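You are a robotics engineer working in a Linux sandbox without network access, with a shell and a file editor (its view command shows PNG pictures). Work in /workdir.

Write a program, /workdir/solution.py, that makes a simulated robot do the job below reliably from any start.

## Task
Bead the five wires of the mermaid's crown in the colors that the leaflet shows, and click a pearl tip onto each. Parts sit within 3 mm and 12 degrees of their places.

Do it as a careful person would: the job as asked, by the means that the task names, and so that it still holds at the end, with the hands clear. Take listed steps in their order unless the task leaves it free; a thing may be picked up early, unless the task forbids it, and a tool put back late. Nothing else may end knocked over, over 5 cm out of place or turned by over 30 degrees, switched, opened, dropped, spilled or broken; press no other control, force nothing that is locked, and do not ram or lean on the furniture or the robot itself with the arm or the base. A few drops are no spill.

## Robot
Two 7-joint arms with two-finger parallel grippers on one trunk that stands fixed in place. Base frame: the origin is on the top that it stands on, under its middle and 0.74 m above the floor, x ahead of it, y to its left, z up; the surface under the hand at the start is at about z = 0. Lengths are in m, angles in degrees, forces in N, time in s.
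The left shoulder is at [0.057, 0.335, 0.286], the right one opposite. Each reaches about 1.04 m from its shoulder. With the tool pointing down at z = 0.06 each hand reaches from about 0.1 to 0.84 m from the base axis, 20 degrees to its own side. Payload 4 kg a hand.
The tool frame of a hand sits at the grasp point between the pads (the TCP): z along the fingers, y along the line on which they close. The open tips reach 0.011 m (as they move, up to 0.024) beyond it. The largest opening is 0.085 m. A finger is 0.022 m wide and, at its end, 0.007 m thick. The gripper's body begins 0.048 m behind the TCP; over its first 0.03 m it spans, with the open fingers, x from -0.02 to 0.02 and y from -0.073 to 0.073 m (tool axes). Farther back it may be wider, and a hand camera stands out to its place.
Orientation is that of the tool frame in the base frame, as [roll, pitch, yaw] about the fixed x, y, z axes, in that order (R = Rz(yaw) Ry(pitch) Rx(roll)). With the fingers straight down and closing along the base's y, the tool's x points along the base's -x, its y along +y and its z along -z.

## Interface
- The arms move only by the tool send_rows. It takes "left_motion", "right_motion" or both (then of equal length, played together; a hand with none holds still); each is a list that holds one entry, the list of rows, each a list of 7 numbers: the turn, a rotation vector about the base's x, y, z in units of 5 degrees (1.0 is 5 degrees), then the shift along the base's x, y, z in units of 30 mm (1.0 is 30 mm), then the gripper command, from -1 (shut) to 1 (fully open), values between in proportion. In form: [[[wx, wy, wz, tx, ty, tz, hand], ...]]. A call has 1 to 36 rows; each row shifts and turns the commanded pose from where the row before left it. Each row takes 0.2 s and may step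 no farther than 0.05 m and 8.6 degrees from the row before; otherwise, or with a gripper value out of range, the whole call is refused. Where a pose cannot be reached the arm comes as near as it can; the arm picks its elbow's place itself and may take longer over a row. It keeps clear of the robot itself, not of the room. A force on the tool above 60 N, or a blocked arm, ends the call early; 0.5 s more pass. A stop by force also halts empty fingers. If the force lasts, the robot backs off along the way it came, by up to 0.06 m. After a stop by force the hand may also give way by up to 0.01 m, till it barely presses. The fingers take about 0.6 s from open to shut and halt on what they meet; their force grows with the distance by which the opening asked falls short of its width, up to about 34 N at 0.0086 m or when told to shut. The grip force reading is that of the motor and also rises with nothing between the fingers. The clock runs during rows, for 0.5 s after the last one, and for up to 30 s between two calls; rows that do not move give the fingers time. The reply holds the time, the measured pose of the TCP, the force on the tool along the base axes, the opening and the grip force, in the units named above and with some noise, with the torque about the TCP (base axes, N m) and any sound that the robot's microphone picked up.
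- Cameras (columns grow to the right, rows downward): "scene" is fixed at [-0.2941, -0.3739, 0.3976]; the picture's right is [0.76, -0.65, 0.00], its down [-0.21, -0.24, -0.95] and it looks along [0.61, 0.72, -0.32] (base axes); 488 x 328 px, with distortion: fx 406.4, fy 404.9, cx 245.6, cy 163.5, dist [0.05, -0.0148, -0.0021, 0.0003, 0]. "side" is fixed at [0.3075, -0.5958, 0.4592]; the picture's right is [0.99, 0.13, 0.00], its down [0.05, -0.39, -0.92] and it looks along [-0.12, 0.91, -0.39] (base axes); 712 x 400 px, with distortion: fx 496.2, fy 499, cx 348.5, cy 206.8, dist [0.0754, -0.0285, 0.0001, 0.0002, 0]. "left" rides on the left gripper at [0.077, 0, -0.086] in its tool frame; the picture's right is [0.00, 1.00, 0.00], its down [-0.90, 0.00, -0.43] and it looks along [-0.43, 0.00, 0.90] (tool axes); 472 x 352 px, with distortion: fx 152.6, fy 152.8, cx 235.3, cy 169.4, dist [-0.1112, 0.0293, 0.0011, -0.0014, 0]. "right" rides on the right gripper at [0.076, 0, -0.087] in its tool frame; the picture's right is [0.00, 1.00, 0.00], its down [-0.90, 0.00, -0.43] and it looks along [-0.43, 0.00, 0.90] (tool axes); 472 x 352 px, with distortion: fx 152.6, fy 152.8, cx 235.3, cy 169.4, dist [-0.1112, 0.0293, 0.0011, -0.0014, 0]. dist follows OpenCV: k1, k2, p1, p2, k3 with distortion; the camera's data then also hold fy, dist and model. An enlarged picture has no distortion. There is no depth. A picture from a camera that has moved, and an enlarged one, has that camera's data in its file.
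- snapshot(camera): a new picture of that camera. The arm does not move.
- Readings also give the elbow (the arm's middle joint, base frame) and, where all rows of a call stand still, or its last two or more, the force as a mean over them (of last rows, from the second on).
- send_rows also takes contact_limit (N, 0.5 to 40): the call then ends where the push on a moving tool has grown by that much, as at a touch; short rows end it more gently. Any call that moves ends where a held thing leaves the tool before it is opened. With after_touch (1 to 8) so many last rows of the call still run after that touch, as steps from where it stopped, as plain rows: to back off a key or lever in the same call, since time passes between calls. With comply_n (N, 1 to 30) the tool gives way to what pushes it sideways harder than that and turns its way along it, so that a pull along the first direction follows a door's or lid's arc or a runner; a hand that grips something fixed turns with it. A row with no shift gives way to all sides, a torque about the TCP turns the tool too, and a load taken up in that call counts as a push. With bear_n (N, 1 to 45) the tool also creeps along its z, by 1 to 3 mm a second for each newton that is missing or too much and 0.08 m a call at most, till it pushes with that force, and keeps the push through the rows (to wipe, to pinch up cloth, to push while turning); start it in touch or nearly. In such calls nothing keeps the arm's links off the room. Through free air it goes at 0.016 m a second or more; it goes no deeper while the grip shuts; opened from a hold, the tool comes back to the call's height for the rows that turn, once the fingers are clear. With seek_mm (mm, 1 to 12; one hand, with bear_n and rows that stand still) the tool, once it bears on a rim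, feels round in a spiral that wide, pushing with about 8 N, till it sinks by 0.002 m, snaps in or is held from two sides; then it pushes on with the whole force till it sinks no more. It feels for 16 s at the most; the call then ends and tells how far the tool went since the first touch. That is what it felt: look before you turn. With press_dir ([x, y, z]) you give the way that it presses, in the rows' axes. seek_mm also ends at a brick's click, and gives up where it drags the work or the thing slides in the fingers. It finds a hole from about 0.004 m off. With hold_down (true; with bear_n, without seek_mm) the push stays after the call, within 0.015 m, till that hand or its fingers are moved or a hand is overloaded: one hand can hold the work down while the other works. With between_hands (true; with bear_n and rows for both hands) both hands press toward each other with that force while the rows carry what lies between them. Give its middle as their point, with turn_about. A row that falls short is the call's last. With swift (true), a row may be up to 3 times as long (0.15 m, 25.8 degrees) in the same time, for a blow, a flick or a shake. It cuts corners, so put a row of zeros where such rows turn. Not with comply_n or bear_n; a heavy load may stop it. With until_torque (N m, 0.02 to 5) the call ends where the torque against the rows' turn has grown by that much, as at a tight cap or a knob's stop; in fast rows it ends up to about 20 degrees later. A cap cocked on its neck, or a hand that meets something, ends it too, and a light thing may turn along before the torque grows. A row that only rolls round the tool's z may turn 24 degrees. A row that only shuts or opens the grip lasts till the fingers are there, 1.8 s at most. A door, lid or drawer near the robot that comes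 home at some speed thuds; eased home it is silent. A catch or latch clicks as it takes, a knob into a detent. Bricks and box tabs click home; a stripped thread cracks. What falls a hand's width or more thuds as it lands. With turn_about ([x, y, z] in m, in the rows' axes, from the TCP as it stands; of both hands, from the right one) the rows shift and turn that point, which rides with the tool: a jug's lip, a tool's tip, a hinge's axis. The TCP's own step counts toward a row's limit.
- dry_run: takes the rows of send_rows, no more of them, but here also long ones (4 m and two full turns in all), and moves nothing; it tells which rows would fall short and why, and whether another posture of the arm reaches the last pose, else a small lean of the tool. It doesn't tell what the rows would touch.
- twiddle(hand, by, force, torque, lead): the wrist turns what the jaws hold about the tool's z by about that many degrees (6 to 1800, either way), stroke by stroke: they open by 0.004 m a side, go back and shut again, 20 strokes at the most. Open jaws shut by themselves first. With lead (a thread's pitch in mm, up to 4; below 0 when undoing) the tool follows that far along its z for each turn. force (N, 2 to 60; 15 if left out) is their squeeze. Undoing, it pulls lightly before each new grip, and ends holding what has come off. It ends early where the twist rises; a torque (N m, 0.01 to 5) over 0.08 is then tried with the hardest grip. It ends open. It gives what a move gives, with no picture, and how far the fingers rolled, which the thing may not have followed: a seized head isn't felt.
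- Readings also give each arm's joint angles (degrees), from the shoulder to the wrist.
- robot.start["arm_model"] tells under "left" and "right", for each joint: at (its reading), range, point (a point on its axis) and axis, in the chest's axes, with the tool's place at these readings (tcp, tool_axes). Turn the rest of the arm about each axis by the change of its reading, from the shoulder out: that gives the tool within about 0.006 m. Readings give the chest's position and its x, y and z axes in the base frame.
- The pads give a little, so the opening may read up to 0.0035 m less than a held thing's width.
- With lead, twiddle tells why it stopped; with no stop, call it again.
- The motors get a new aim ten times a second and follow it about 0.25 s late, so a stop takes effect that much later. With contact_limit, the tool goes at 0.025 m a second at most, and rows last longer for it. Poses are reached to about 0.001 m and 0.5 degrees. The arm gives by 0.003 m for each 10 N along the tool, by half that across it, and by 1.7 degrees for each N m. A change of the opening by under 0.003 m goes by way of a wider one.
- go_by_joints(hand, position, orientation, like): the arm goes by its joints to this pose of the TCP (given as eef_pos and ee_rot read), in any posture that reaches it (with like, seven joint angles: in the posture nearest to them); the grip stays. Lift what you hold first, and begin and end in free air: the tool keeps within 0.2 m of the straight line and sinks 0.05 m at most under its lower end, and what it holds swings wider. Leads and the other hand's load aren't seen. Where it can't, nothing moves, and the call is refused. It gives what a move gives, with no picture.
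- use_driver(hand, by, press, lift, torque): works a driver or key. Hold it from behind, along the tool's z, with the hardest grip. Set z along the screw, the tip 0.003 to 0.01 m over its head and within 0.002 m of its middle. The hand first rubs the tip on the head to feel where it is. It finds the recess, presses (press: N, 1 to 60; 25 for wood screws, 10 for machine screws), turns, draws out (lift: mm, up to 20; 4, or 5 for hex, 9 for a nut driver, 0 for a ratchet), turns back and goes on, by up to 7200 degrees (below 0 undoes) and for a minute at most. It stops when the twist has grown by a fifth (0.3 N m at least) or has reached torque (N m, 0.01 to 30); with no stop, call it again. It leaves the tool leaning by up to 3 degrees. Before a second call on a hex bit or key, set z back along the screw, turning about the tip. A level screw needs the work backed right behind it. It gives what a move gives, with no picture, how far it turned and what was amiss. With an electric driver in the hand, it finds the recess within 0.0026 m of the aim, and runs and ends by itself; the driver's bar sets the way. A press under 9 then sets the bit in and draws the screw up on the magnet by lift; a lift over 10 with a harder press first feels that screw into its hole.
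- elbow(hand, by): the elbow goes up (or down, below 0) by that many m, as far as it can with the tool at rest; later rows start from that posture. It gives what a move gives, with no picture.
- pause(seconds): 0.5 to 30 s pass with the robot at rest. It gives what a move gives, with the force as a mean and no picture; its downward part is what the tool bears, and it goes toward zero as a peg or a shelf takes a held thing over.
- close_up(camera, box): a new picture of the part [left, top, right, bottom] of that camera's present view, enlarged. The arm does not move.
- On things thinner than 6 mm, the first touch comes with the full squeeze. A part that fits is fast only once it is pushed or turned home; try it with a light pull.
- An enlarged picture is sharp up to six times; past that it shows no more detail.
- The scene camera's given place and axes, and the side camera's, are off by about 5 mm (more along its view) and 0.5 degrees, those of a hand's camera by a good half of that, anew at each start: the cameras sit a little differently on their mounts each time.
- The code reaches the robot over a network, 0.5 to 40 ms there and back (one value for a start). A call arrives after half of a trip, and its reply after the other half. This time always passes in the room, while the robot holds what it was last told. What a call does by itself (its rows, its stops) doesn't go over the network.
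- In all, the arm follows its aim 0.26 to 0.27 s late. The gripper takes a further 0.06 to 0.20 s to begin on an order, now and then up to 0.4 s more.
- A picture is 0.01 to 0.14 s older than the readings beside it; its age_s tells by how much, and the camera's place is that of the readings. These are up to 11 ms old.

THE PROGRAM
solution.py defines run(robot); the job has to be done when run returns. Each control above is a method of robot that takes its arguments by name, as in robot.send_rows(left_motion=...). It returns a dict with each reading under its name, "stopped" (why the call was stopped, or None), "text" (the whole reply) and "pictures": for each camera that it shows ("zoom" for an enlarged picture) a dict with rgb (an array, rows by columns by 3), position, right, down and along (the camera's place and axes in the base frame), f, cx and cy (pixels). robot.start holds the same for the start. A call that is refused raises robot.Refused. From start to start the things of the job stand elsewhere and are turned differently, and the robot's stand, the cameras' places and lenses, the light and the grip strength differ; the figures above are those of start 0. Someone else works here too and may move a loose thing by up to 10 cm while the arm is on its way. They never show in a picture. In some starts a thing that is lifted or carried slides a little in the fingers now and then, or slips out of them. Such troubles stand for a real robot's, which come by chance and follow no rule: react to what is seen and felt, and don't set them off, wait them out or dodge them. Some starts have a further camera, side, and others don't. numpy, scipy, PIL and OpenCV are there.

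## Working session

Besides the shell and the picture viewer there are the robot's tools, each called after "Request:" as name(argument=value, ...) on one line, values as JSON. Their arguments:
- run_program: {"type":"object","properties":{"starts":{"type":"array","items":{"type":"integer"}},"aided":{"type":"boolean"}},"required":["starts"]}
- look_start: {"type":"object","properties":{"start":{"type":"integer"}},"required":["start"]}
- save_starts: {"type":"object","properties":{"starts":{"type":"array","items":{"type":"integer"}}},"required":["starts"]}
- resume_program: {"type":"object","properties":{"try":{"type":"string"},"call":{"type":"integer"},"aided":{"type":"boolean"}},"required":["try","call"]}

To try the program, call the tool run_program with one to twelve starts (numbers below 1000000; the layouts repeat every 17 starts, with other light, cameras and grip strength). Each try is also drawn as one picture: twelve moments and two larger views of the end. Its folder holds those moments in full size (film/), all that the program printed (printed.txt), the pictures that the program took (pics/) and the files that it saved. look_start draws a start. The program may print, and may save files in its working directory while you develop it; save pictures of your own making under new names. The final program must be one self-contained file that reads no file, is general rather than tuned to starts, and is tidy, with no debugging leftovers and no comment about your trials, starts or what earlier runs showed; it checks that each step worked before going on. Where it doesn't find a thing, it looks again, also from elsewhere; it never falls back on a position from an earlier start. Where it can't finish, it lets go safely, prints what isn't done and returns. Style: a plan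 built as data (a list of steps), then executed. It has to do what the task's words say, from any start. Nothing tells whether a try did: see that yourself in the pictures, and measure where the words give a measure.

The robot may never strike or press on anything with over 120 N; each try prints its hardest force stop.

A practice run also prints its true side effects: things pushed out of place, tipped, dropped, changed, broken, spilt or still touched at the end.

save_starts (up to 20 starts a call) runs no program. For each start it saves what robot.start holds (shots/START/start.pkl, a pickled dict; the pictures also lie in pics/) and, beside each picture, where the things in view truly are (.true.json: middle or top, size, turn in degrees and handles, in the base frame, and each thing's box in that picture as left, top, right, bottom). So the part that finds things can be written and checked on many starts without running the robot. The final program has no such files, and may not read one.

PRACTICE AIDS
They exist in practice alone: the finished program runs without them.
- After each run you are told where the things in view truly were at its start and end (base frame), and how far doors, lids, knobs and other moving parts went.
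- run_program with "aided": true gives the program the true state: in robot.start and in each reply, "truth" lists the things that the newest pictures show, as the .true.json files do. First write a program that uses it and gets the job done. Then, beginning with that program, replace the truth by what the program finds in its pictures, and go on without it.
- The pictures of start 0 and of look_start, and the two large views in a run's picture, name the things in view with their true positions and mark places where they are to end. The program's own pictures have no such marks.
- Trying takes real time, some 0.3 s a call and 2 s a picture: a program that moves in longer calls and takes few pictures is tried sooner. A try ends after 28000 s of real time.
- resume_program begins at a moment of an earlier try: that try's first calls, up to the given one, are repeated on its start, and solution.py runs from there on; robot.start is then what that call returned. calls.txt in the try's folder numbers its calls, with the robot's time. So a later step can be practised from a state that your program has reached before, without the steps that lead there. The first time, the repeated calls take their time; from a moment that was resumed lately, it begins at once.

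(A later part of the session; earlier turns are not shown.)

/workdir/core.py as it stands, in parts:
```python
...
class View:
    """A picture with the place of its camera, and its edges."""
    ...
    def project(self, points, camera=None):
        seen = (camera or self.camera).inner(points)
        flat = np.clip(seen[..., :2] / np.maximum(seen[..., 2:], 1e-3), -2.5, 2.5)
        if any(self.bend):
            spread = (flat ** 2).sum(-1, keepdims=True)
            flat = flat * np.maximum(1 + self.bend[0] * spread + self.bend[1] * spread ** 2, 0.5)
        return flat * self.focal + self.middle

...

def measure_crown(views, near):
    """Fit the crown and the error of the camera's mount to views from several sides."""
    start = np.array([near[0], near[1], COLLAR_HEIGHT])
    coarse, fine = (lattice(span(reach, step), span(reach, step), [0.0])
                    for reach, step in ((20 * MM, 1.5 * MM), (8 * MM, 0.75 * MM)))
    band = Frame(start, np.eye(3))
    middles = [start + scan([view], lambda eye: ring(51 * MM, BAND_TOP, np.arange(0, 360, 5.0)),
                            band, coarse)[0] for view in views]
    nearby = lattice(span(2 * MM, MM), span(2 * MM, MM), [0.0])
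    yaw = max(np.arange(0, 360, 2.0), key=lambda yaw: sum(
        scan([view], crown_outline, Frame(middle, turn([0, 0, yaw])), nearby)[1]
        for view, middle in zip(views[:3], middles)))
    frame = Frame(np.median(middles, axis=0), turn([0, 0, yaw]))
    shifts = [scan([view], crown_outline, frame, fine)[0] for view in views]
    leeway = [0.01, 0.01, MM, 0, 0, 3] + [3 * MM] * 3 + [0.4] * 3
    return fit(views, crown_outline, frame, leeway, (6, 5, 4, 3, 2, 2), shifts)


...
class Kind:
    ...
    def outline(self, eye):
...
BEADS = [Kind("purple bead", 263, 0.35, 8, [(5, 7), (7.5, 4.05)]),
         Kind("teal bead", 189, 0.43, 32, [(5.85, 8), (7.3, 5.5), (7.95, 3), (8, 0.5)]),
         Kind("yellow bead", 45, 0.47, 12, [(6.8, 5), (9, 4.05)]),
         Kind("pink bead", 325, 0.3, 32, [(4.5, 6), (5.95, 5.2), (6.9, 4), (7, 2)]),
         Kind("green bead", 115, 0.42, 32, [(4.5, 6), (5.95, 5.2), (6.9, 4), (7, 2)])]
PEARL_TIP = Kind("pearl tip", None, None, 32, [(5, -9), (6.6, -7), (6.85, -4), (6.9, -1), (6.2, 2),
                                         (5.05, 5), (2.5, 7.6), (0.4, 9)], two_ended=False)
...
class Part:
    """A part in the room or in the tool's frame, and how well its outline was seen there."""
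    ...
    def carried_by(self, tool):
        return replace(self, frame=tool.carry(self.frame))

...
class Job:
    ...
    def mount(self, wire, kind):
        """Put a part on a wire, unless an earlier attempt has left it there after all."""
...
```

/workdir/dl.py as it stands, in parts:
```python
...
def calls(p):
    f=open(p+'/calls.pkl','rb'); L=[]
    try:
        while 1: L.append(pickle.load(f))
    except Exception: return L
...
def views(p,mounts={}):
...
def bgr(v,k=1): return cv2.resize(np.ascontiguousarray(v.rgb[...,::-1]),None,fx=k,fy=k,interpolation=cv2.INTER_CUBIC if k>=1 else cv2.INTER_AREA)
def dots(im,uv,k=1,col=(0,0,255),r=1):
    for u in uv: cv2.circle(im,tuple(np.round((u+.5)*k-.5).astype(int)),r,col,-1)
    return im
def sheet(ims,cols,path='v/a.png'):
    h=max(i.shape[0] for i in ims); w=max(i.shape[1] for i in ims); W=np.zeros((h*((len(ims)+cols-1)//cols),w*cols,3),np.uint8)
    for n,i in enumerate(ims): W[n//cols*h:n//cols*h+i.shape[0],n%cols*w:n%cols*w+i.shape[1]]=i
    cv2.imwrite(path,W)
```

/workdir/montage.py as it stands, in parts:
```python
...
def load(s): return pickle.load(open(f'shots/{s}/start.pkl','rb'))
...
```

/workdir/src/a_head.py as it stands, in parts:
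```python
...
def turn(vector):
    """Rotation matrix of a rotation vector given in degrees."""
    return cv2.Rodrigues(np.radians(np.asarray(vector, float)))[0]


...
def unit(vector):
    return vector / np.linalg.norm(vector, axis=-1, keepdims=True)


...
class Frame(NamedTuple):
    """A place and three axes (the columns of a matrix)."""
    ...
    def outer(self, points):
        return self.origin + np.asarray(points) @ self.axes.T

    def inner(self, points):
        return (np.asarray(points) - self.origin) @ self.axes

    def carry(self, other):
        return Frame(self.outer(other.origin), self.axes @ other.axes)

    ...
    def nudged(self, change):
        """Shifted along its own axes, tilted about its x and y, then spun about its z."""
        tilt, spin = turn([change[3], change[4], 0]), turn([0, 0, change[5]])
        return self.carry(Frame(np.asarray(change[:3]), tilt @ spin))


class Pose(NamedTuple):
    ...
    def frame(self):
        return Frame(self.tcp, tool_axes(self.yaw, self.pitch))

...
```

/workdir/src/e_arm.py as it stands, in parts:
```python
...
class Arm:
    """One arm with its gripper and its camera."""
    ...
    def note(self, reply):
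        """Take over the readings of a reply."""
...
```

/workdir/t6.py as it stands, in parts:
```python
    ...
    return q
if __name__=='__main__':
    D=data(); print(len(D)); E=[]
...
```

```bash
cd /workdir; cat > seg.sh <<'E'
#!/bin/sh
# seg.sh run pattern [extra grep -v] : the log of one step
awk -v p="$2" '/========/{on=($0~p)} on' runs/$1/out.txt | grep -v "${3:-swing_to}" | sed 's/truth [a-z]* [a-z]* //; s/   */ /g' | cut -c1-${4:-170}
E
chmod +x seg.sh; ./seg.sh 014_start30 'pearl tip wire 3' 'travel\|swing'; echo; grep -n -B12 'look closely' runs/014_start27/out.txt | sed 's/   */ /g' | cut -c1-170 | head -40
```

```text
[508 790s] mount ======== pearl tip wire 3
[514 798s] measure_part 2 views pearl tip at [545.3 196.3 8.8] ax [0. 0. 1.] s0.73 tilt 0 moved [-1. -0.1 0.8] err [-0.7 -0.7 -0.2]
[516 803s] take_first the pearl tip: cost 0.63 (0.545 0.196 0.026 y0 p0) w24 wire=False
[518 808s] feel_towards lim 4 touch False off [-1.1 0.4 -1.7] F[-0.3, 0.0, 0.6] 
[519 809s] set_width 0.0 -> 13.4
[521 811s] measure_held pearl tip at [ 1.1 0.1 15.3] ax [ 0.01 -0. -1. ] s0.70 change [-0. 0.1 -0. ] err [-0.3 -0.1 0.5]
[523 817s] take_first put down the pearl tip: cost 0.58 (0.284 -0.094 0.104 y285 p1) w21 wire=True
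[524 817s] measure_held pearl tip at [ 1.2 0.2 15.4] ax [ 0.03 0.01 -1. ] s0.63 change [0.1 0. 0.1] err [-0.1 0.7 0.2]
[525 817s] track_crown ok [327.4 -68.3] az 174.6 shown 0.75 rel 0.65 moved [ 0.4 -0.5] 0.3
[527 823s] feel_towards lim 14 touch True off [ 1.6 -4.3 15. ] F[0.0, -0.7, 1.0] 
[528 826s] feel_towards lim 24 touch True off [ 0.9 -2.8 14.9] F[-0.2, -1.8, 1.2] 
[529 828s] put_on False probe [0. 0.]
[530 828s] measure_held pearl tip at [-0.4 0.2 15.3] ax [ 0.32 0. -0.95] s0.66 change [-1.6 0. -0.1] err [-0.9 2.4 -1.9]
[531 828s] track_crown ok [326.7 -65.8] az 170.0 shown 0.64 rel 0.73 moved [-0.6 2.4] -4.6
[533 832s] take_first put down the pearl tip: cost 0.45 (0.281 -0.085 0.104 y285 p19) w21 wire=True
[534 832s] measure_held pearl tip at [-0.1 0.2 15.1] ax [ 0.35 0.02 -0.94] s0.51 change [ 0.3 0. -0.2] err [-0.9 1.8 -2.5]
[535 832s] track_crown ok [326.8 -65.2] az 170.2 shown 0.54 rel 0.68 moved [0. 0.6] 0.2
[538 839s] feel_towards lim 14 touch True off [-0.7 1. 18.2] F[-2.4, -0.1, 0.8] 
[539 842s] feel_towards lim 24 touch True off [ 0.2 -0.9 16.5] F[-1.7, -0.6, 1.2] 
[540 842s] feel_towards lim 2.5 touch True off [ 0. 0.2 -3.8] F[-1.3, -0.7, 0.5] 
[541 844s] set_width 20.8 -> 21.0
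[542 846s] put_on True probe [0. 0.]
 on wire pearl tip at [281.1 -87.7 90.8] ax [-0.03 0.03 1. ] s0.76 off [-0.8 1.7 1.9] err [-0.9 1.3 -2.2]
[543 846s] sits_on True

203-[287 453s] measure_held yellow bead at [-0.2 0.3 20.9] ax [-0.02 -0.02 -1. ] s0.78 change [-0. 0. 0.] truth yellow bead err [-1. 0.1 -0.1]
204-[288 453s] track_crown ok [327.7 215.4] az 165.3 shown 0.65 rel 0.62 moved [-0.2 -0.1] 0.1
205-[290 459s] feel_towards lim 6 touch False off [-0.7 0.9 0.4] F[-0.2, -0.8, -0.2] 
206-[291 460s] set_width 24.9 -> 25.1
207-[292 462s] put_on True probe [0. 0.]
208- on wire yellow bead at [280.7 196. 60.7] ax [ 0. -0. 1.] s0.79 off [-0.1 0.8 0.2] truth yellow bead err [-0.3 -0. -0.3]
209-[293 462s] sits_on True
210-[293 462s] mount ======== purple bead wire 1
211-[295 466s] travel l (0.410 0.257 0.660 y-12 p45) elbow 46 q[-14, -15, -11, 68, -13, 83, 10]
212-[297 472s] travel r (0.198 0.354 0.083 y90 p15) elbow 13 q[75, 54, -3, 63, 0, 47, 12]
213-[300 478s] travel r (0.216 0.375 0.091 y-45 p-30) elbow 26 q[70, 60, 11, 54, -44, 61, -89]
214-[301 478s] measure_part 2 views purple bead at [197.8 393.7 6.6] ax [-0.71 0.7 0.08] s0.47 tilt 85 moved [-0.7 0.1 -1.4] truth purple bead err [-0.2 -0.3 -0.4]
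215:[301 478s] !! take_first Mishap('there is no clear way to look closely')
--
250-[349 556s] measure_held yellow bead at [ 2.5 0.3 21. ] ax [-0.14 -0.01 -0.99] s0.73 change [-0.3 0.1 0.1] truth yellow bead err [-1.1 -0.5 -0.3]
251-[350 556s] track_crown ok [327.8 214.3] az 164.2 shown 0.75 rel 0.71 moved [-0.1 -1.1] -0.9
252-[353 563s] feel_towards lim 6 touch False off [-0.1 -0.3 0.5] F[-2.8, -0.4, 0.1] 
253-[354 565s] set_width 24.9 -> 24.6
254-[355 566s] put_on True probe [0. 0.]
255- on wire yellow bead at [279.2 228.3 70.6] ax [-0.01 0.01 1. ] s0.82 off [0.5 0. 0.1] truth yellow bead err [ 0.2 -0.7 -0.4]
256-[356 566s] sits_on True
257-[356 566s] mount ======== purple bead wire 3
258-[358 571s] travel l (0.406 0.255 0.661 y-12 p45) elbow 26 q[23, -16, 4, 68, 5, 82, -4]
259-[360 577s] travel r (0.197 0.355 0.086 y90 p15) elbow 70 q[67, 56, -22, 62, 20, 49, 0]
260-[363 583s] travel r (0.218 0.374 0.089 y-45 p-30) elbow 23 q[63, 61, -7, 54, -26, 56, -97]
261-[364 583s] measure_part 2 views purple bead at [198. 393. 6.8] ax [-0.64 -0.77 -0.02] s0.48 tilt 89 moved [-0.3 -1.2 -1.2] truth purple bead err [-0. -1. -0.2]
262:[364 583s] !! take_first Mishap('there is no clear way to look closely')
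263-[364 583s] recover 
264-[367 592s] travel r (0.417 -0.329 0.660 y-0 p45) elbow 59 q[26, -16, 11, 69, 13, 82, -9]
265-[368 596s] swing_to l (0.178 0.394 0.350 y0 p0) elbow 5 q[-28, -25, 0, 116, 0, 88, 28] want [-28, -25, 0, 116, 0, 88, 28]
266-[370 597s] travel l (0.179 0.395 0.349 y-0 p-0) elbow 2 q[-28, -24, 0, 116, 0, 88, 29]
267-[372 597s] survey ['gr', 'gr', 'gr', 'pe', 'pe', 'pe', 'pe', 'pe', 'pi', 'pu']
268-[372 597s] mount ======== purple bead wire 3
269-[374 602s] travel l (0.413 0.254 0.661 y-12 p45) elbow 64 q[-22, -16, -16, 68, -16, 83, 12]
270-[376 608s] travel r (0.202 0.354 0.084 y90 p15) elbow 16 q[74, 54, -4, 63, 0, 47, 13]
271-[379 614s] travel r (0.216 0.377 0.090 y-45 p-30) elbow 25 q[70, 60, 11, 54, -44, 61, -90]
272-[380 614s] measure_part 2 views purple bead at [198.8 394.1 6.7] ax [0. 0. 1.] s0.51 tilt 0 moved [ 0.2 0.2 -1.3] truth purple bead err [ 0.8 0.1 -0.3]
273:[380 614s] !! take_first Mishap('there is no clear way to look closely')
274-[380 614s] recover 
275-[384 626s] swing_to r (0.419 -0.330 0.660 y-0 p45) elbow 6 q[0, -15, 0, 68, 0, 81, 0] want [0, -15, 0, 68, 0, 81, 0]
```

```bash
cd /workdir; grep -c 'put_on False' runs/01[34]_start*/out.txt | tr '\n' ' ' | sed 's/runs\///g; s/\/out.txt//g'; echo; ./seg.sh 014_start29 'pink' 'travel\|swing\|take_first put\|track_crown' 150 | head -40; echo; ./seg.sh 014_start24 'pearl tip wire 4' 'travel\|swing\|take_first put\|track_crown' 150 | head -42
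```

```text
013_start0:1 013_start16:2 013_start4:1 013_start7:0 013_start9:3 014_start18:0 014_start19:0 014_start20:0 014_start22:0 014_start23:2 014_start24:8 014_start25:0 014_start27:3 014_start28:6 014_start29:10 014_start30:4 014_start31:1 
[411 607s] mount ======== pink bead wire 2
[421 622s] measure_part 2 views pink bead at [197.2 173.8 5.5] ax [0. 0. 1.] s0.71 tilt 0 moved [-1.1 -0.9 -2.5] err [-0.8 -0.2 -0.5]
[423 626s] take_first the pink bead: cost 0.23 (0.197 0.174 0.025 y75 p0) w24 wire=False
[425 631s] feel_towards lim 4 touch False off [-0.3 -1. -0.8] F[-0.7, 0.4, 0.3] 
[426 632s] set_width 0.0 -> 15.4
[428 634s] measure_held pink bead at [ 3. -0.1 14.8] ax [ 0.34 -0.05 -0.94] s0.59 change [ 2. -0.1 -4.5] err [-0.1 2.1 1.2]
[431 639s] measure_held pink bead at [ 3. -0.2 14.8] ax [ 0.34 -0.07 -0.94] s0.52 change [ 0. -0.1 0. ] err [-0.2 1.3 2.5]
[435 644s] feel_towards lim 6 touch True off [-0.8 -0.2 18.3] F[-0.6, -0.8, 0.2] 
[436 646s] put_on False probe [0. 0.]
[437 646s] measure_held pink bead at [ 2.7 -0.2 15. ] ax [ 0.33 -0.08 -0.94] s0.45 change [-0.3 0. 0.2] err [0. 1.3 1.5]
[440 650s] feel_towards lim 6 touch True off [ 0.2 -0.5 11.1] F[0.2, -0.7, -0.9] 
[441 652s] put_on False probe [0. 0.]
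[442 652s] measure_held pink bead at [ 2.8 -0.2 15.1] ax [ 0.34 -0.07 -0.94] s0.53 change [ 0.1 -0. 0.1] err [0.4 0.8 1.8]
[445 656s] feel_towards lim 6 touch True off [-0.8 0. 11. ] F[-1.0, -0.7, 1.3] 
[446 658s] put_on False probe [-1.6 0. ]
[447 658s] measure_held pink bead at [ 2.6 -0.2 15.3] ax [ 0.34 -0.09 -0.93] s0.55 change [-0.3 0. 0.2] err [0.2 0.5 1.3]
[450 662s] feel_towards lim 6 touch True off [-0.7 1. 19.1] F[-1.1, -0.2, 0.8] 
[451 663s] put_on False probe [1.6 0. ]
[452 663s] measure_held pink bead at [ 2.3 -0.1 15.5] ax [ 0.35 -0.1 -0.93] s0.50 change [-0.2 0.1 0.2] err [-0. 0.2 1.5]
[455 668s] feel_towards lim 6 touch True off [-0.3 0.2 10.7] F[-1.0, 0.4, 0.7] 
[456 670s] put_on False probe [0. 1.6]
[457 670s] measure_held pink bead at [ 2.4 -0.2 15.5] ax [ 0.32 -0.1 -0.94] s0.58 change [ 0.1 -0. 0.1] err [-0. 0.6 1.7]
[460 673s] feel_towards lim 6 touch True off [-0.6 0.7 18.5] F[-0.2, -0.7, -0.2] 
[461 675s] put_on False probe [ 0. -1.6]
[462 675s] measure_held pink bead at [ 2.1 -0.2 15.7] ax [ 0.31 -0.1 -0.95] s0.53 change [-0.3 -0. 0.2] err [0.6 0.4 1.1]
[465 679s] feel_towards lim 6 touch True off [-0.4 0.7 20.4] F[0.3, 0.2, -0.1] 
[466 681s] put_on False probe [3. 0.]
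[467 681s] measure_held pink bead at [ 1.9 -0.2 16. ] ax [ 0.27 -0.1 -0.96] s0.54 change [-0.2 0. 0.2] err [0.1 0.6 0.6]
[471 686s] feel_towards lim 6 touch True off [ 0.3 0.8 13.5] F[-0.4, -0.2, -0.1] 
[472 688s] put_on False probe [-3. 0.]
[472 688s] !! deliver Mishap('the pink bead does not go onto wire 3')
[472 688s] recover 
[472 688s] put_aside 
[474 691s] take_first a free spot: cost 4.15 (0.238 0.175 0.026 y60 p12) w24 wire=False
[475 693s] feel_towards lim 3 touch False off [ 0.2 0.1 -0.4] F[0.0, 0.2, 0.2] 
[476 695s] feel_towards lim 3 touch True off [-1.3 0.1 2.2] F[0.5, -0.2, 0.7] 
[478 698s] set_width 24.5 -> 25.0
[485 708s] survey ['gr', 'gr', 'gr', 'pe', 'pe', 'pe', 'pe', 'pe', 'pi']
[489 712s] survey ['gr', 'gr', 'gr', 'pe', 'pe', 'pe', 'pe', 'pe', 'pi']
[489 712s] mount ======== pink bead wire 2

[625 1011s] mount ======== pearl tip wire 4
[631 1018s] measure_part 2 views pearl tip at [362.3 34.2 7.2] ax [-0.09 -1. -0.03] s0.63 tilt 92 moved [ 2. 0.4 -0.8] err [0.3 0.2 0.2]
[633 1033s] take_first the pearl tip: cost 5.99 (0.363 0.040 0.026 y85 p0) w24 wire=False
[634 1036s] feel_towards lim 4 touch True off [0.5 0.6 3.5] F[-0.5, -0.4, 0.8] 
[636 1039s] set_width 0.0 -> 13.5
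[638 1040s] measure_held pearl tip at [-7.2 0.4 22.9] ax [-1. -0. 0.03] s0.62 change [-0.4 0.4 0.1] err [ 0.8 -0.1 0.7]
[641 1042s] measure_held pearl tip at [-7.1 0.3 22.9] ax [-1. -0.01 0.03] s0.49 change [ 0.1 -0. 0. ] err [ 0.6 -0.8 0.1]
[643 1046s] feel_towards lim 3 touch False off [ 0. 0.1 -0.5] F[0.2, 0.3, 0.7] 
[644 1047s] feel_towards lim 3 touch True off [-0.1 0.2 6.7] F[-0.7, -0.2, 0.4] 
[646 1050s] set_width 23.8 -> 23.4
[653 1078s] measure_part 2 views pearl tip at [400. 60.2 11.7] ax [-0.02 -1. 0.02] s0.71 tilt 89 moved [-0.2 -0. -1. ] err [-0. 0.2 -0.3]
[657 1117s] take_first the pearl tip: cost 3.60 (0.400 0.053 0.031 y89 p45) w24 wire=False
[659 1121s] feel_towards lim 4 touch False off [ 0.9 0.5 -0.4] F[0.3, -1.1, 0.4] 
[660 1123s] set_width 0.0 -> 13.0
[662 1124s] measure_held pearl tip at [-9.6 0.6 19.2] ax [-0.58 0. -0.81] s0.50 change [-1.1 0.6 1.5] err [ 0.4 0. -1.9]
[667 1138s] measure_held pearl tip at [-9.7 0.2 19.2] ax [-0.6 0.04 -0.8 ] s0.52 change [-0. -0.4 -0. ] err [-1.8 -0.9 -0.1]
[670 1143s] feel_towards lim 14 touch True off [-0.4 -0.3 25.9] F[-1.2, -0.4, 2.4] 
[671 1144s] put_on False probe [0. 0.]
[672 1144s] measure_held pearl tip at [-9.7 0.2 19.1] ax [-0.61 0.04 -0.79] s0.55 change [-0. 0. -0.] err [-2.4 -0.9 0.4]
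[675 1149s] feel_towards lim 14 touch True off [-0.8 0.3 25.7] F[-0.3, -0.6, 2.1] 
[676 1151s] put_on False probe [0. 0.]
[677 1151s] measure_held pearl tip at [-9.7 0.7 19.2] ax [-0.62 0.02 -0.79] s0.48 change [0. 0.5 0. ] err [-1.8 -1.4 -0.5]
[680 1156s] feel_towards lim 14 touch True off [ 0.7 0. 25.9] F[-1.3, 0.0, 1.9] 
[681 1158s] put_on False probe [-1.6 0. ]
[682 1158s] measure_held pearl tip at [-11.6 0.3 19.2] ax [-0.7 0.02 -0.71] s0.52 change [-2. -0.3 0. ] err [-3.4 -2.7 -0.9]
[686 1163s] measure_held pearl tip at [-11.6 0.3 19.2] ax [-0.69 0.02 -0.72] s0.49 change [ 0. -0. 0.] err [-4. -2.3 -0.7]
[689 1169s] feel_towards lim 14 touch True off [ 1.2 0.5 16.7] F[-0.7, -1.1, 2.8] 
[690 1172s] feel_towards lim 24 touch False off [2.1 1.5 8.2] F[3.4, -0.1, 20.7] 
[691 1173s] put_on False probe [1.6 0. ]
[692 1173s] measure_held pearl tip at [-17.6 0.3 22.3] ax [-0.43 0.01 -0.9 ] s0.63 change [-6. -0. 3.] err [-11.1 -6.5 -0.7]
[696 1179s] measure_held pearl tip at [-17.6 0.3 22.2] ax [-0.43 -0.01 -0.9 ] s0.55 change [-0. -0. -0.] err [-9.8 -5.9 -5.4]
[699 1186s] feel_towards lim 14 touch True off [ 0.5 -0.1 9.8] F[-0.2, 1.1, 3.1] 
[700 1188s] feel_towards lim 24 touch False off [2.4 1.2 3.8] F[5.2, 3.4, 8.4] 
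[701 1190s] put_on False probe [0. 1.6]
[702 1190s] measure_held pearl tip at [-18.1 0.3 22.2] ax [ 0.06 -0.03 -1. ] s0.65 change [-0.5 -0. -0. ] err [-10.7 -6.5 -5.3]
[706 1196s] measure_held pearl tip at [-18.1 0.3 22.2] ax [ 0.04 -0.02 -1. ] s0.53 change [-0. 0. -0.] err [ -8.4 -2.8 -11. ]
[709 1204s] feel_towards lim 14 touch True off [1.6 1. 5.9] F[0.5, -0.4, 2.3] 
[710 1205s] feel_towards lim 24 touch False off [1.5 0.6 5.5] F[3.4, -0.2, 13.9] 
[711 1207s] put_on False probe [ 0. -1.6]
[712 1207s] measure_held pearl tip at [-18.1 0.3 22.2] ax [ 0.04 -0.03 -1. ] s0.55 change [-0. 0. -0.] err [ -8.4 -2.5 -10.1]
[715 1214s] feel_towards lim 14 touch False off [1. 0.8 0.5] F[2.4, -0.4, 0.8] 
[716 1216s] put_on False probe [3. 0.]
```

```bash
cd /workdir; cat > t_hv.py <<'E'
from dl import *
import sys,re
def mounts(run):
    L=[l for l in open(f'runs/{run}/out.txt') if 'measure_crown' in l]
    return {s:np.array(re.findall(r'mount \[(.*?)\]',l)[0].split(),float)*([1e-3]*3+[1]*3) for s,l in zip(('left','right'),L)}
KN={k.name:k for k in BEADS+[PEARL_TIP]}
def helds(run):
    H={}
    for l in open(f'runs/{run}/out.txt'):
        m=re.match(r'\[(\d+) .*measure_held (\w+ \w+) at \[(.*?)\] ax \[(.*?)\] s([\d.]+)',l)
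        if m:
            ax=unit(np.array(m[4].split(),float)); x=unit(np.cross([0,1,0.],ax)) if abs(ax[1])<.9 else np.array([1.,0,0])
            H[int(m[1])]=Part(KN[m[2]],Frame(np.array(m[3].split(),float)*1e-3,np.column_stack([x,np.cross(ax,x),ax])),float(m[5]))
    return H
if __name__=='__main__':
  ims=[]
  for arg in sys.argv[1:]:
    run,ids=arg.split(':'); ids=list(map(int,ids.split(',')))
    V,A,C=views('runs/'+run,mounts(run)); H=helds(run)
    for v in V:
        if v.call in ids:
            im=bgr(v,2*472/v.rgb.shape[1]); k=2*472/v.rgb.shape[1]; c=np.array(im.shape[1::-1])//2
            if v.call in H:
                p=H[v.call].carried_by(v.tool); pts=p.frame.outer(p.kind.outline(p.frame.inner(v.camera.origin))[0]); dots(im,v.project(pts),k,(0,255,0)); c=(v.project(p.middle)*k).astype(int)
            c=np.clip(c,[170,210],[944-170,704-170]); im=cv2.convertScaleAbs(im[c[1]-210:c[1]+170,c[0]-170:c[0]+170],alpha=1.4); cv2.putText(im,f'{run[9:]}:{v.call}',(5,20),0,.6,(0,0,255),2); ims.append(im)
  sheet(ims,4)
E
python t_hv.py 014_start24:662,667,682,692 014_start29:428,431,467 014_start30:524,530,534
```

```text
(no output)
```

View /workdir/v/a.png

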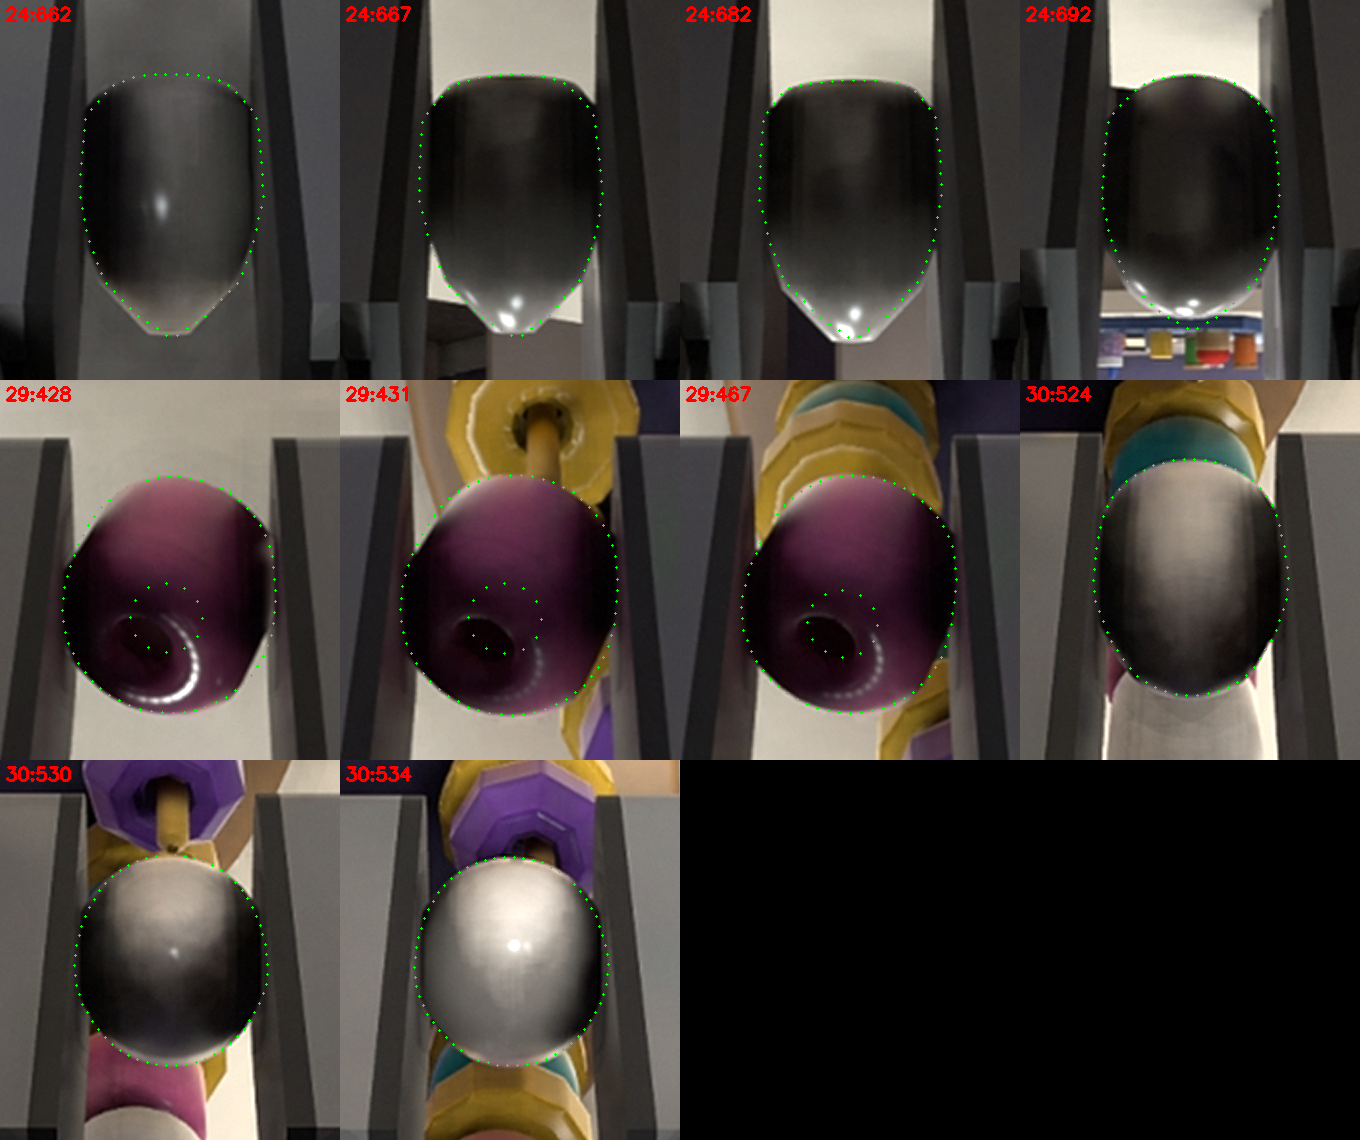

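```bash
cd /workdir; cat > t_miss.py <<'E'
import re,glob,sys,numpy as np
tot=0; rows=[]
def vec(s): return np.array(s.split(),float)
for f in sorted(glob.glob(f'runs/{sys.argv[1]}_start*/out.txt')):
    n=0; held=[]; ft=[]
    for l in open(f):
        if 'set_width 0.0' in l: n=0; held=[]; w=l.split()[-1]
        m=re.search(r'measure_held (\w+) \w+ at \[(.*?)\] ax \[(.*?)\] s([\d.]+) change \[(.*?)\].*?(?:err \[(.*?)\])?$',l.strip())
        if m: held.append(m); ft=[]
        m=re.search(r'track_crown (\w+).*rel ([\d.]+) moved \[(.*?)\] (\S+)',l)
        if m: tc=m
        m=re.search(r'feel_towards lim (\S+) touch (\w+) off \[(.*?)\]',l)
        if m: ft.append(m)
        m=re.search(r'\[(\d+).*put_on (\w+)',l)
        if m:
            n+=1
            if n==1: tot+=1
            if n==1 and m[2]=='False':
                h=held[-1]; print(f[5:-8].replace('_start',':'),m[1],h[1],'w',w,'at',vec(h[2]),'ax',vec(h[3])[:2],'s',h[4],'chg',[vec(x[5])[::2].tolist() for x in held if abs(vec(x[5])).max()>.5],'off',vec(ft[0][3]),'rel',tc[2])
print(tot)
E
python t_miss.py '01[34]' | sed 's/  */ /g'
```

```text
013:0 219 yellow w 17.8 at [-0.3 0.6 21.3] ax [-0.01 0.01] s 0.70 chg [[-0.4, 0.1]] off [ 0.5 0.7 30.4] rel 0.68
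013:16 231 teal w 15.8 at [-8. 0.5 22.5] ax [-0.47 0.01] s 0.56 chg [[-4.5, 4.5]] off [ 1.1 1.1 41.9] rel 0.71
013:4 186 teal w 15.8 at [-0.7 0.6 19.1] ax [-0.03 -0.04] s 0.48 chg [[-0.1, -0.1]] off [-0.2 -0.7 45.7] rel 0.74
013:9 213 yellow w 17.5 at [-9.3 0. 19.2] ax [-0.24 0.01] s 0.61 chg [[-2.5, 0.0]] off [ 0.7 0.3 30.4] rel 0.74
013:9 488 pearl w 13.4 at [ 4.6 0.1 18.1] ax [-0.26 0. ] s 0.59 chg [[-1.5, 0.0]] off [ 1.3 1.8 25.8] rel 0.58
014:23 188 teal w 15.3 at [ 0.4 -0.1 19.2] ax [-0.42 -0.01] s 0.50 chg [[-2.6, -0.1]] off [ 1.1 -0.1 44.8] rel 0.74
014:23 502 pearl w 13.3 at [-2.1 -0.2 16.7] ax [ 0.03 -0. ] s 0.74 chg [[-1.4, 0.1]] off [ 2.3 0.6 25.1] rel 0.77
014:24 671 pearl w 13.0 at [-9.7 0.2 19.2] ax [-0.6 0.04] s 0.52 chg [[-1.1, 1.5]] off [-0.4 -0.3 25.9] rel 0.44
014:27 286 yellow w 18.1 at [-0.2 0.3 20.9] ax [-0.02 -0.02] s 0.76 chg [] off [ 1.4 0.9 31.7] rel 0.59
014:27 515 pearl w 13.6 at [ 0.8 0.5 17.5] ax [-0. -0.] s 0.63 chg [[1.0, -0.0]] off [ 1.8 2.8 26.2] rel 0.74
014:27 548 pearl w 13.2 at [-1.4 0.6 15.5] ax [ 0.03 -0.03] s 0.53 chg [] off [ 1.9 -2.9 25.3] rel 0.69
014:28 328 purple w 14.9 at [-5.2 0.2 21.8] ax [0.51 0.01] s 0.50 chg [[1.0, 0.0]] off [ 0.5 0.3 22.3] rel 0.62
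014:29 373 yellow w 17.9 at [-7.7 -0.1 22.4] ax [0.02 0. ] s 0.49 chg [[-2.9, 1.6]] off [ 0.1 0.2 27.8] rel 0.71
014:29 436 pink w 15.4 at [ 3. -0.2 14.8] ax [ 0.34 -0.07] s 0.52 chg [[2.0, -4.5]] off [-0.8 -0.2 18.3] rel 0.64
014:30 428 pearl w 13.7 at [-1.5 0. 18.1] ax [-0.06 -0.06] s 0.78 chg [[-2.0, 0.0]] off [ 3.5 -1.4 13.4] rel 0.40
014:30 529 pearl w 13.4 at [ 1.2 0.2 15.4] ax [0.03 0.01] s 0.63 chg [] off [ 1.6 -4.3 15. ] rel 0.65
014:31 265 teal w 15.6 at [-1.3 0.5 18.3] ax [-0.05 -0.01] s 0.45 chg [[-1.0, -0.0]] off [ 1.2 0.6 44.7] rel 0.62
290
```

```bash
cd /workdir; ./seg.sh 014_start28 'purple bead wire 3' 'travel\|swing\|take_first put\|track_crown' 140 | head -44; echo; ./seg.sh 014_start24 'pink' 'travel\|swing\|track_crown\|DRY\|recover\|=====' 140 | head -24
```

```text
[305 480s] mount ======== purple bead wire 3
[311 487s] measure_part 2 views purple bead at [201.2 467.2 5.1] ax [-0.39 0.92 -0.01] s0.56 tilt 89 moved [-1.6 -0.3 -2.9] err [ 0.2 -0.8 -
[315 504s] take_first the purple bead: cost 3.43 (0.207 0.453 0.021 y113 p60) w24 wire=False
[316 507s] feel_towards lim 4 touch False off [ 0.6 -0.5 0.6] F[0.5, 0.1, 1.3] 
[317 509s] set_width 0.0 -> 14.9
[319 511s] measure_held purple bead at [-5.2 0.1 21.8] ax [0.49 0.02 0.87] s0.53 change [1. 0.1 0. ] err [-0.4 -0.1 -0.8]
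[324 524s] measure_held purple bead at [-5.2 0.2 21.8] ax [0.51 0.01 0.86] s0.50 change [-0. 0. -0.] err [-0.9 -0.5 -0.3]
[327 528s] feel_towards lim 6 touch True off [ 0.5 0.3 22.3] F[0.1, 0.9, 1.1] 
[328 530s] put_on False probe [0. 0.]
[329 530s] measure_held purple bead at [-5.2 0.2 21.8] ax [0.52 0.01 0.86] s0.47 change [-0. 0. -0.] err [-0.6 0.3 -0.1]
[332 534s] feel_towards lim 6 touch True off [-0.1 0.6 22.4] F[0.0, -0.7, 0.0] 
[333 536s] put_on False probe [0. 0.]
[334 536s] measure_held purple bead at [-5.2 0.2 21.8] ax [0.51 0.01 0.86] s0.53 change [-0. -0. -0.] err [-0.6 0.2 0.3]
[337 540s] feel_towards lim 6 touch True off [-0.2 0.3 22.5] F[0.2, -0.8, 1.0] 
[338 542s] put_on False probe [-1.6 0. ]
[339 542s] measure_held purple bead at [-5.2 0.2 21.8] ax [0.52 0. 0.86] s0.53 change [-0. 0. 0.] err [-1.2 0.1 -0.5]
[342 546s] feel_towards lim 6 touch True off [-0.3 0.1 22.2] F[0.5, 0.2, 0.3] 
[343 547s] put_on False probe [1.6 0. ]
[344 547s] measure_held purple bead at [-4.7 0.1 21.8] ax [ 0.52 -0.01 0.86] s0.46 change [ 0.6 -0.1 0. ] err [-0.5 0.4 0. ]
[347 552s] feel_towards lim 6 touch True off [ 0.3 0. 21.9] F[0.1, 0.6, 1.0] 
[348 553s] put_on False probe [0. 1.6]
[349 553s] measure_held purple bead at [-4.7 -0. 21.8] ax [ 0.52 -0.01 0.86] s0.48 change [ 0. -0.1 0. ] err [-0.3 -0. -0.7]
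[352 557s] feel_towards lim 6 touch True off [ 0.3 0.1 22.1] F[-0.1, -0.2, 0.5] 
[353 559s] put_on False probe [ 0. -1.6]
[354 559s] measure_held purple bead at [-5.2 0.1 21.8] ax [0.53 0. 0.85] s0.49 change [-0.5 0.1 -0. ] err [-0.7 0.3 -0.2]
[357 564s] feel_towards lim 6 touch False off [ 0.7 -0.3 0.2] F[2.4, -0.4, 1.0] 
[358 566s] set_width 21.8 -> 21.9
[359 567s] put_on True probe [3. 0.]
 on wire purple bead at [282.4 196.6 72.1] ax [-0.01 0.01 1. ] s0.22 off [ 1.6 1.4 -1.1] err [ 4.4 1.6 11.1]
 on wire purple bead at [280.6 196.8 73.1] ax [ 0.01 -0.03 1. ] s0.41 off [ 1.8 1.5 -0.1] err [ 2.6 1.8 12.1]
 on wire purple bead at [278.5 193.7 74.8] ax [ 0. -0.01 1. ] s0.26 off [ 0.5 -1.6 1.5] err [ 0.5 -1.3 13.8]
[368 574s] sits_on False
[368 574s] !! mount Mishap('the purple bead is not on wire 4')
[368 574s] recover 
[374 583s] survey ['gr', 'gr', 'gr', 'pe', 'pe', 'pe', 'pe', 'pe', 'pi', 'pu']
[374 583s] mount ======== purple bead wire 3
 on wire purple bead at [280.6 194.1 71.8] ax [0.01 0.04 1. ] s0.47 off [ 1.5 -0.5 -1.5] err [ 2.6 -0.9 10.8]
 on wire purple bead at [279.5 192.7 71.6] ax [-0.01 0.01 1. ] s0.22 off [ 0.7 -1.5 -1.7] err [ 1.5 -2.3 10.6]
 on wire purple bead at [280. 193.1 71.7] ax [-0.01 -0.03 1. ] s0.35 off [ 1.7 -1.5 -1.6] err [ 2. -1.9 10.7]
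[387 595s] sits_on False
[393 602s] measure_part 2 views purple bead at [307.6 196.1 41.3] ax [-1. -0.03 -0.01] s0.74 tilt 89 moved [-0.5 0.3 -1.7] err [-0.4 0.1 -0.
[395 611s] take_first the purple bead: cost 6.90 (0.319 0.196 0.061 y1 p-15) w24 wire=False
[396 614s] feel_towards lim 4 touch False off [ 0.2 -0.9 -0.5] F[0.4, 0.0, 0.5] 
[397 616s] set_width 0.0 -> 14.9

[378 592s] measure_part 2 views pink bead at [ 136.4 -348.3 5.9] ax [0. 0. 1.] s0.67 tilt 0 moved [-0.7 -0.3 -2.1] err [-0.6 -0.3 -0.1]
[381 596s] take_first the pink bead: cost 3.28 (0.137 -0.348 0.028 y0 p-24) w24 wire=False
[384 602s] feel_towards lim 4 touch False off [ 2. 0. 27.7] F[0.0, 0.4, 0.1] 
[385 603s] set_width 0.0 -> 0.0
[386 604s] set_width 24.0 -> 24.0
[386 604s] !! fetch Mishap('the fingers did not close on the pink bead')
[393 615s] measure_part 2 views pink bead at [ 136.3 -348.7 5.8] ax [0. 0. 1.] s0.63 tilt 0 moved [-0.1 -0.3 -0.1] err [-0.7 -0.7 -0.2]
[419 672s] take_first the pink bead: cost 2.68 (0.148 -0.342 0.025 y210 p50) w24 wire=False
[422 678s] feel_towards lim 4 touch False off [ 0.8 0.8 26.1] F[-0.6, 0.3, -0.3] 
[423 679s] set_width 0.0 -> 0.1
[424 680s] set_width 24.0 -> 23.8
[424 680s] !! fetch Mishap('the fingers did not close on the pink bead')
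[431 691s] survey ['gr', 'gr', 'gr', 'pe', 'pe', 'pe', 'pe', 'pe', 'pi']
[441 710s] measure_part 2 views pink bead at [ 136.5 -348.4 5.9] ax [0. 0. 1.] s0.68 tilt 0 moved [-1. -0. -2.1] err [-0.5 -0.4 -0.1]
[478 760s] take_first the pink bead: cost 3.66 (0.148 -0.342 0.025 y210 p50) w24 wire=False
[481 766s] feel_towards lim 4 touch False off [ 0. -0.7 8.7] F[0.0, -1.2, 0.7] 
[482 768s] set_width 0.0 -> 0.0
[483 769s] set_width 24.0 -> 23.8
[483 769s] !! fetch Mishap('the fingers did not close on the pink bead')
[490 779s] survey ['gr', 'gr', 'gr', 'pe', 'pe', 'pe', 'pe', 'pe', 'pi']
[500 804s] measure_part 2 views pink bead at [ 119.4 -344.9 7.7] ax [-0.75 -0.02 0.67] s0.14 tilt 48 moved [-10.5 8.7 -0.3] err [ -9.6 -50.9
[500 804s] !! inspect Mishap('the pink bead is not where it was')
[508 817s] survey ['gr', 'gr', 'gr', 'pe', 'pe', 'pe', 'pe', 'pe', 'pi']
[519 843s] measure_part 2 views pink bead at [ 128.6 -294.4 4.7] ax [0. 0. 1.] s0.56 tilt 0 moved [-1.5 0. -3.3] err [-0.4 -0.4 -1.3]
```

```bash
cd /workdir; cat > t_mp.py <<'E'
from t_hv import *
import glob
def cases(pattern):
    out=[]
    for f in sorted(glob.glob(f'runs/{pattern}_start*/out.txt')):
        run=f[5:-8]; L=[m for l in open(f) if (m:=re.match(r'\[(\d+) .*measure_part (\d) views (\w+ \w+) at \[(.*?)\] ax \[(.*?)\] s([\d.]+) tilt (\d+) moved \[(.*?)\]',l))]
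        C=calls('runs/'+run); M=mounts(run); rb=Rb(); rb.start=C[0][2]; A={s:Arm(rb,s) for s in('left','right')}
        for s,m in M.items(): A[s].mount=A[s].mount.nudged(m)
        Z=[]
        for i,(n,k,r) in enumerate(C[1:],1):
            if 'left_eef_pos' in r and n!='dry_run':
                for a in A.values(): a.note(r)
            if n=='close_up': a=A[k['camera']]; Z.append((i,r['pictures']['zoom'],a.tool.carry(a.mount),a.white))
        for m in L:
            i=int(m[1]); zs=[z for z in Z if z[0]<=i][-int(m[2]):]; p=np.array(m[4].split(),float)*1e-3
            T=C[i][2].get('truth') or []; T=T if isinstance(T,list) else T['things']; T=[t for t in T if 'centre' in t and np.linalg.norm(t['centre']-p)<.012]
            out.append(dict(run=run,call=i,pics=[z[1:] for z in zs],kind=m[3],found=p,guess=p-np.array(m[8].split(),float)*1e-3,score=float(m[6]),tilt=int(m[7]),truth=T[0] if T else None))
    return out
if __name__=='__main__':
    S=cases('01[34]'); pickle.dump(S,open('v/mp.pkl','wb')); print(len(S))
    for c in S:
        t=c['truth']; tt=t and t['tilt']
        if t and c['kind']!='pearl tip': tt=min(tt,180-tt)
        if t and (abs(tt-c['tilt'])>8 or c['score']<.5): print(c['run'],c['call'],c['kind'],len(c['pics']),c['score'],c['tilt'],'true',tt)
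E
python t_mp.py
```

```text
351
013_start0 112 teal bead 2 0.48 0 true 0
013_start0 117 teal bead 3 0.47 0 true 0
013_start0 265 yellow bead 3 0.44 0 true 0
013_start16 217 teal bead 2 0.63 9 true 0
013_start7 627 pearl tip 3 0.34 35 true 109
013_start7 638 pearl tip 2 0.48 0 true 109
013_start7 641 pearl tip 3 0.4 0 true 109
013_start7 652 pearl tip 2 0.5 0 true 109
013_start7 655 pearl tip 3 0.45 0 true 109
014_start18 84 purple bead 2 0.54 89 true 0
014_start27 174 teal bead 3 0.44 0 true 0
014_start27 301 purple bead 2 0.47 85 true 0
014_start27 364 purple bead 2 0.48 89 true 0
014_start27 398 purple bead 2 0.5 88 true 0
014_start28 311 purple bead 2 0.56 89 true 0
014_start31 110 purple bead 2 0.52 22 true 0
014_start31 113 purple bead 3 0.44 0 true 0
014_start31 227 yellow bead 3 0.44 0 true 0
014_start31 306 purple bead 3 0.45 0 true 0
014_start31 443 pearl tip 3 0.47 0 true 0
```

```bash
cd /workdir; cat > t12.py <<'E'
from t_hv import *
S=pickle.load(open('v/mp.pkl','rb')); ims=[]
for c in S:
    if (c['run'][4:],c['call']) in [('start18',84),('start27',301),('start28',311),('start31',110),('start0',112),('start31',227)]:
        for pic,cam,wh in c['pics'][:2]:
            v=View(pic,cam); k=3; im=bgr(v,k); p=Part(KN[c['kind']],Frame(np.array(c['truth']['centre']),turn([0,0,c['truth']['turn'] if 'turn' in c['truth'] else 0])))
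            m=(v.project(p.middle)*k).astype(int); m=np.clip(m,170,np.array(im.shape[1::-1])-170)
            im=cv2.convertScaleAbs(im[m[1]-170:m[1]+170,m[0]-170:m[0]+170],alpha=1.5); cv2.putText(im,f"{c['run'][9:]}:{c['call']}",(5,20),0,.6,(0,0,255),2); ims.append(im)
sheet(ims,4); print(c['truth'])
E
python t12.py
```

```text
{'name': 'pearl tip', 'centre': [0.152, 0.178, 0.009], 'size': [0.014, 0.014, 0.018], 'yaw': -87.0, 'tilt': 0, 'foot_top_z': [0.0, 0.018]}
```

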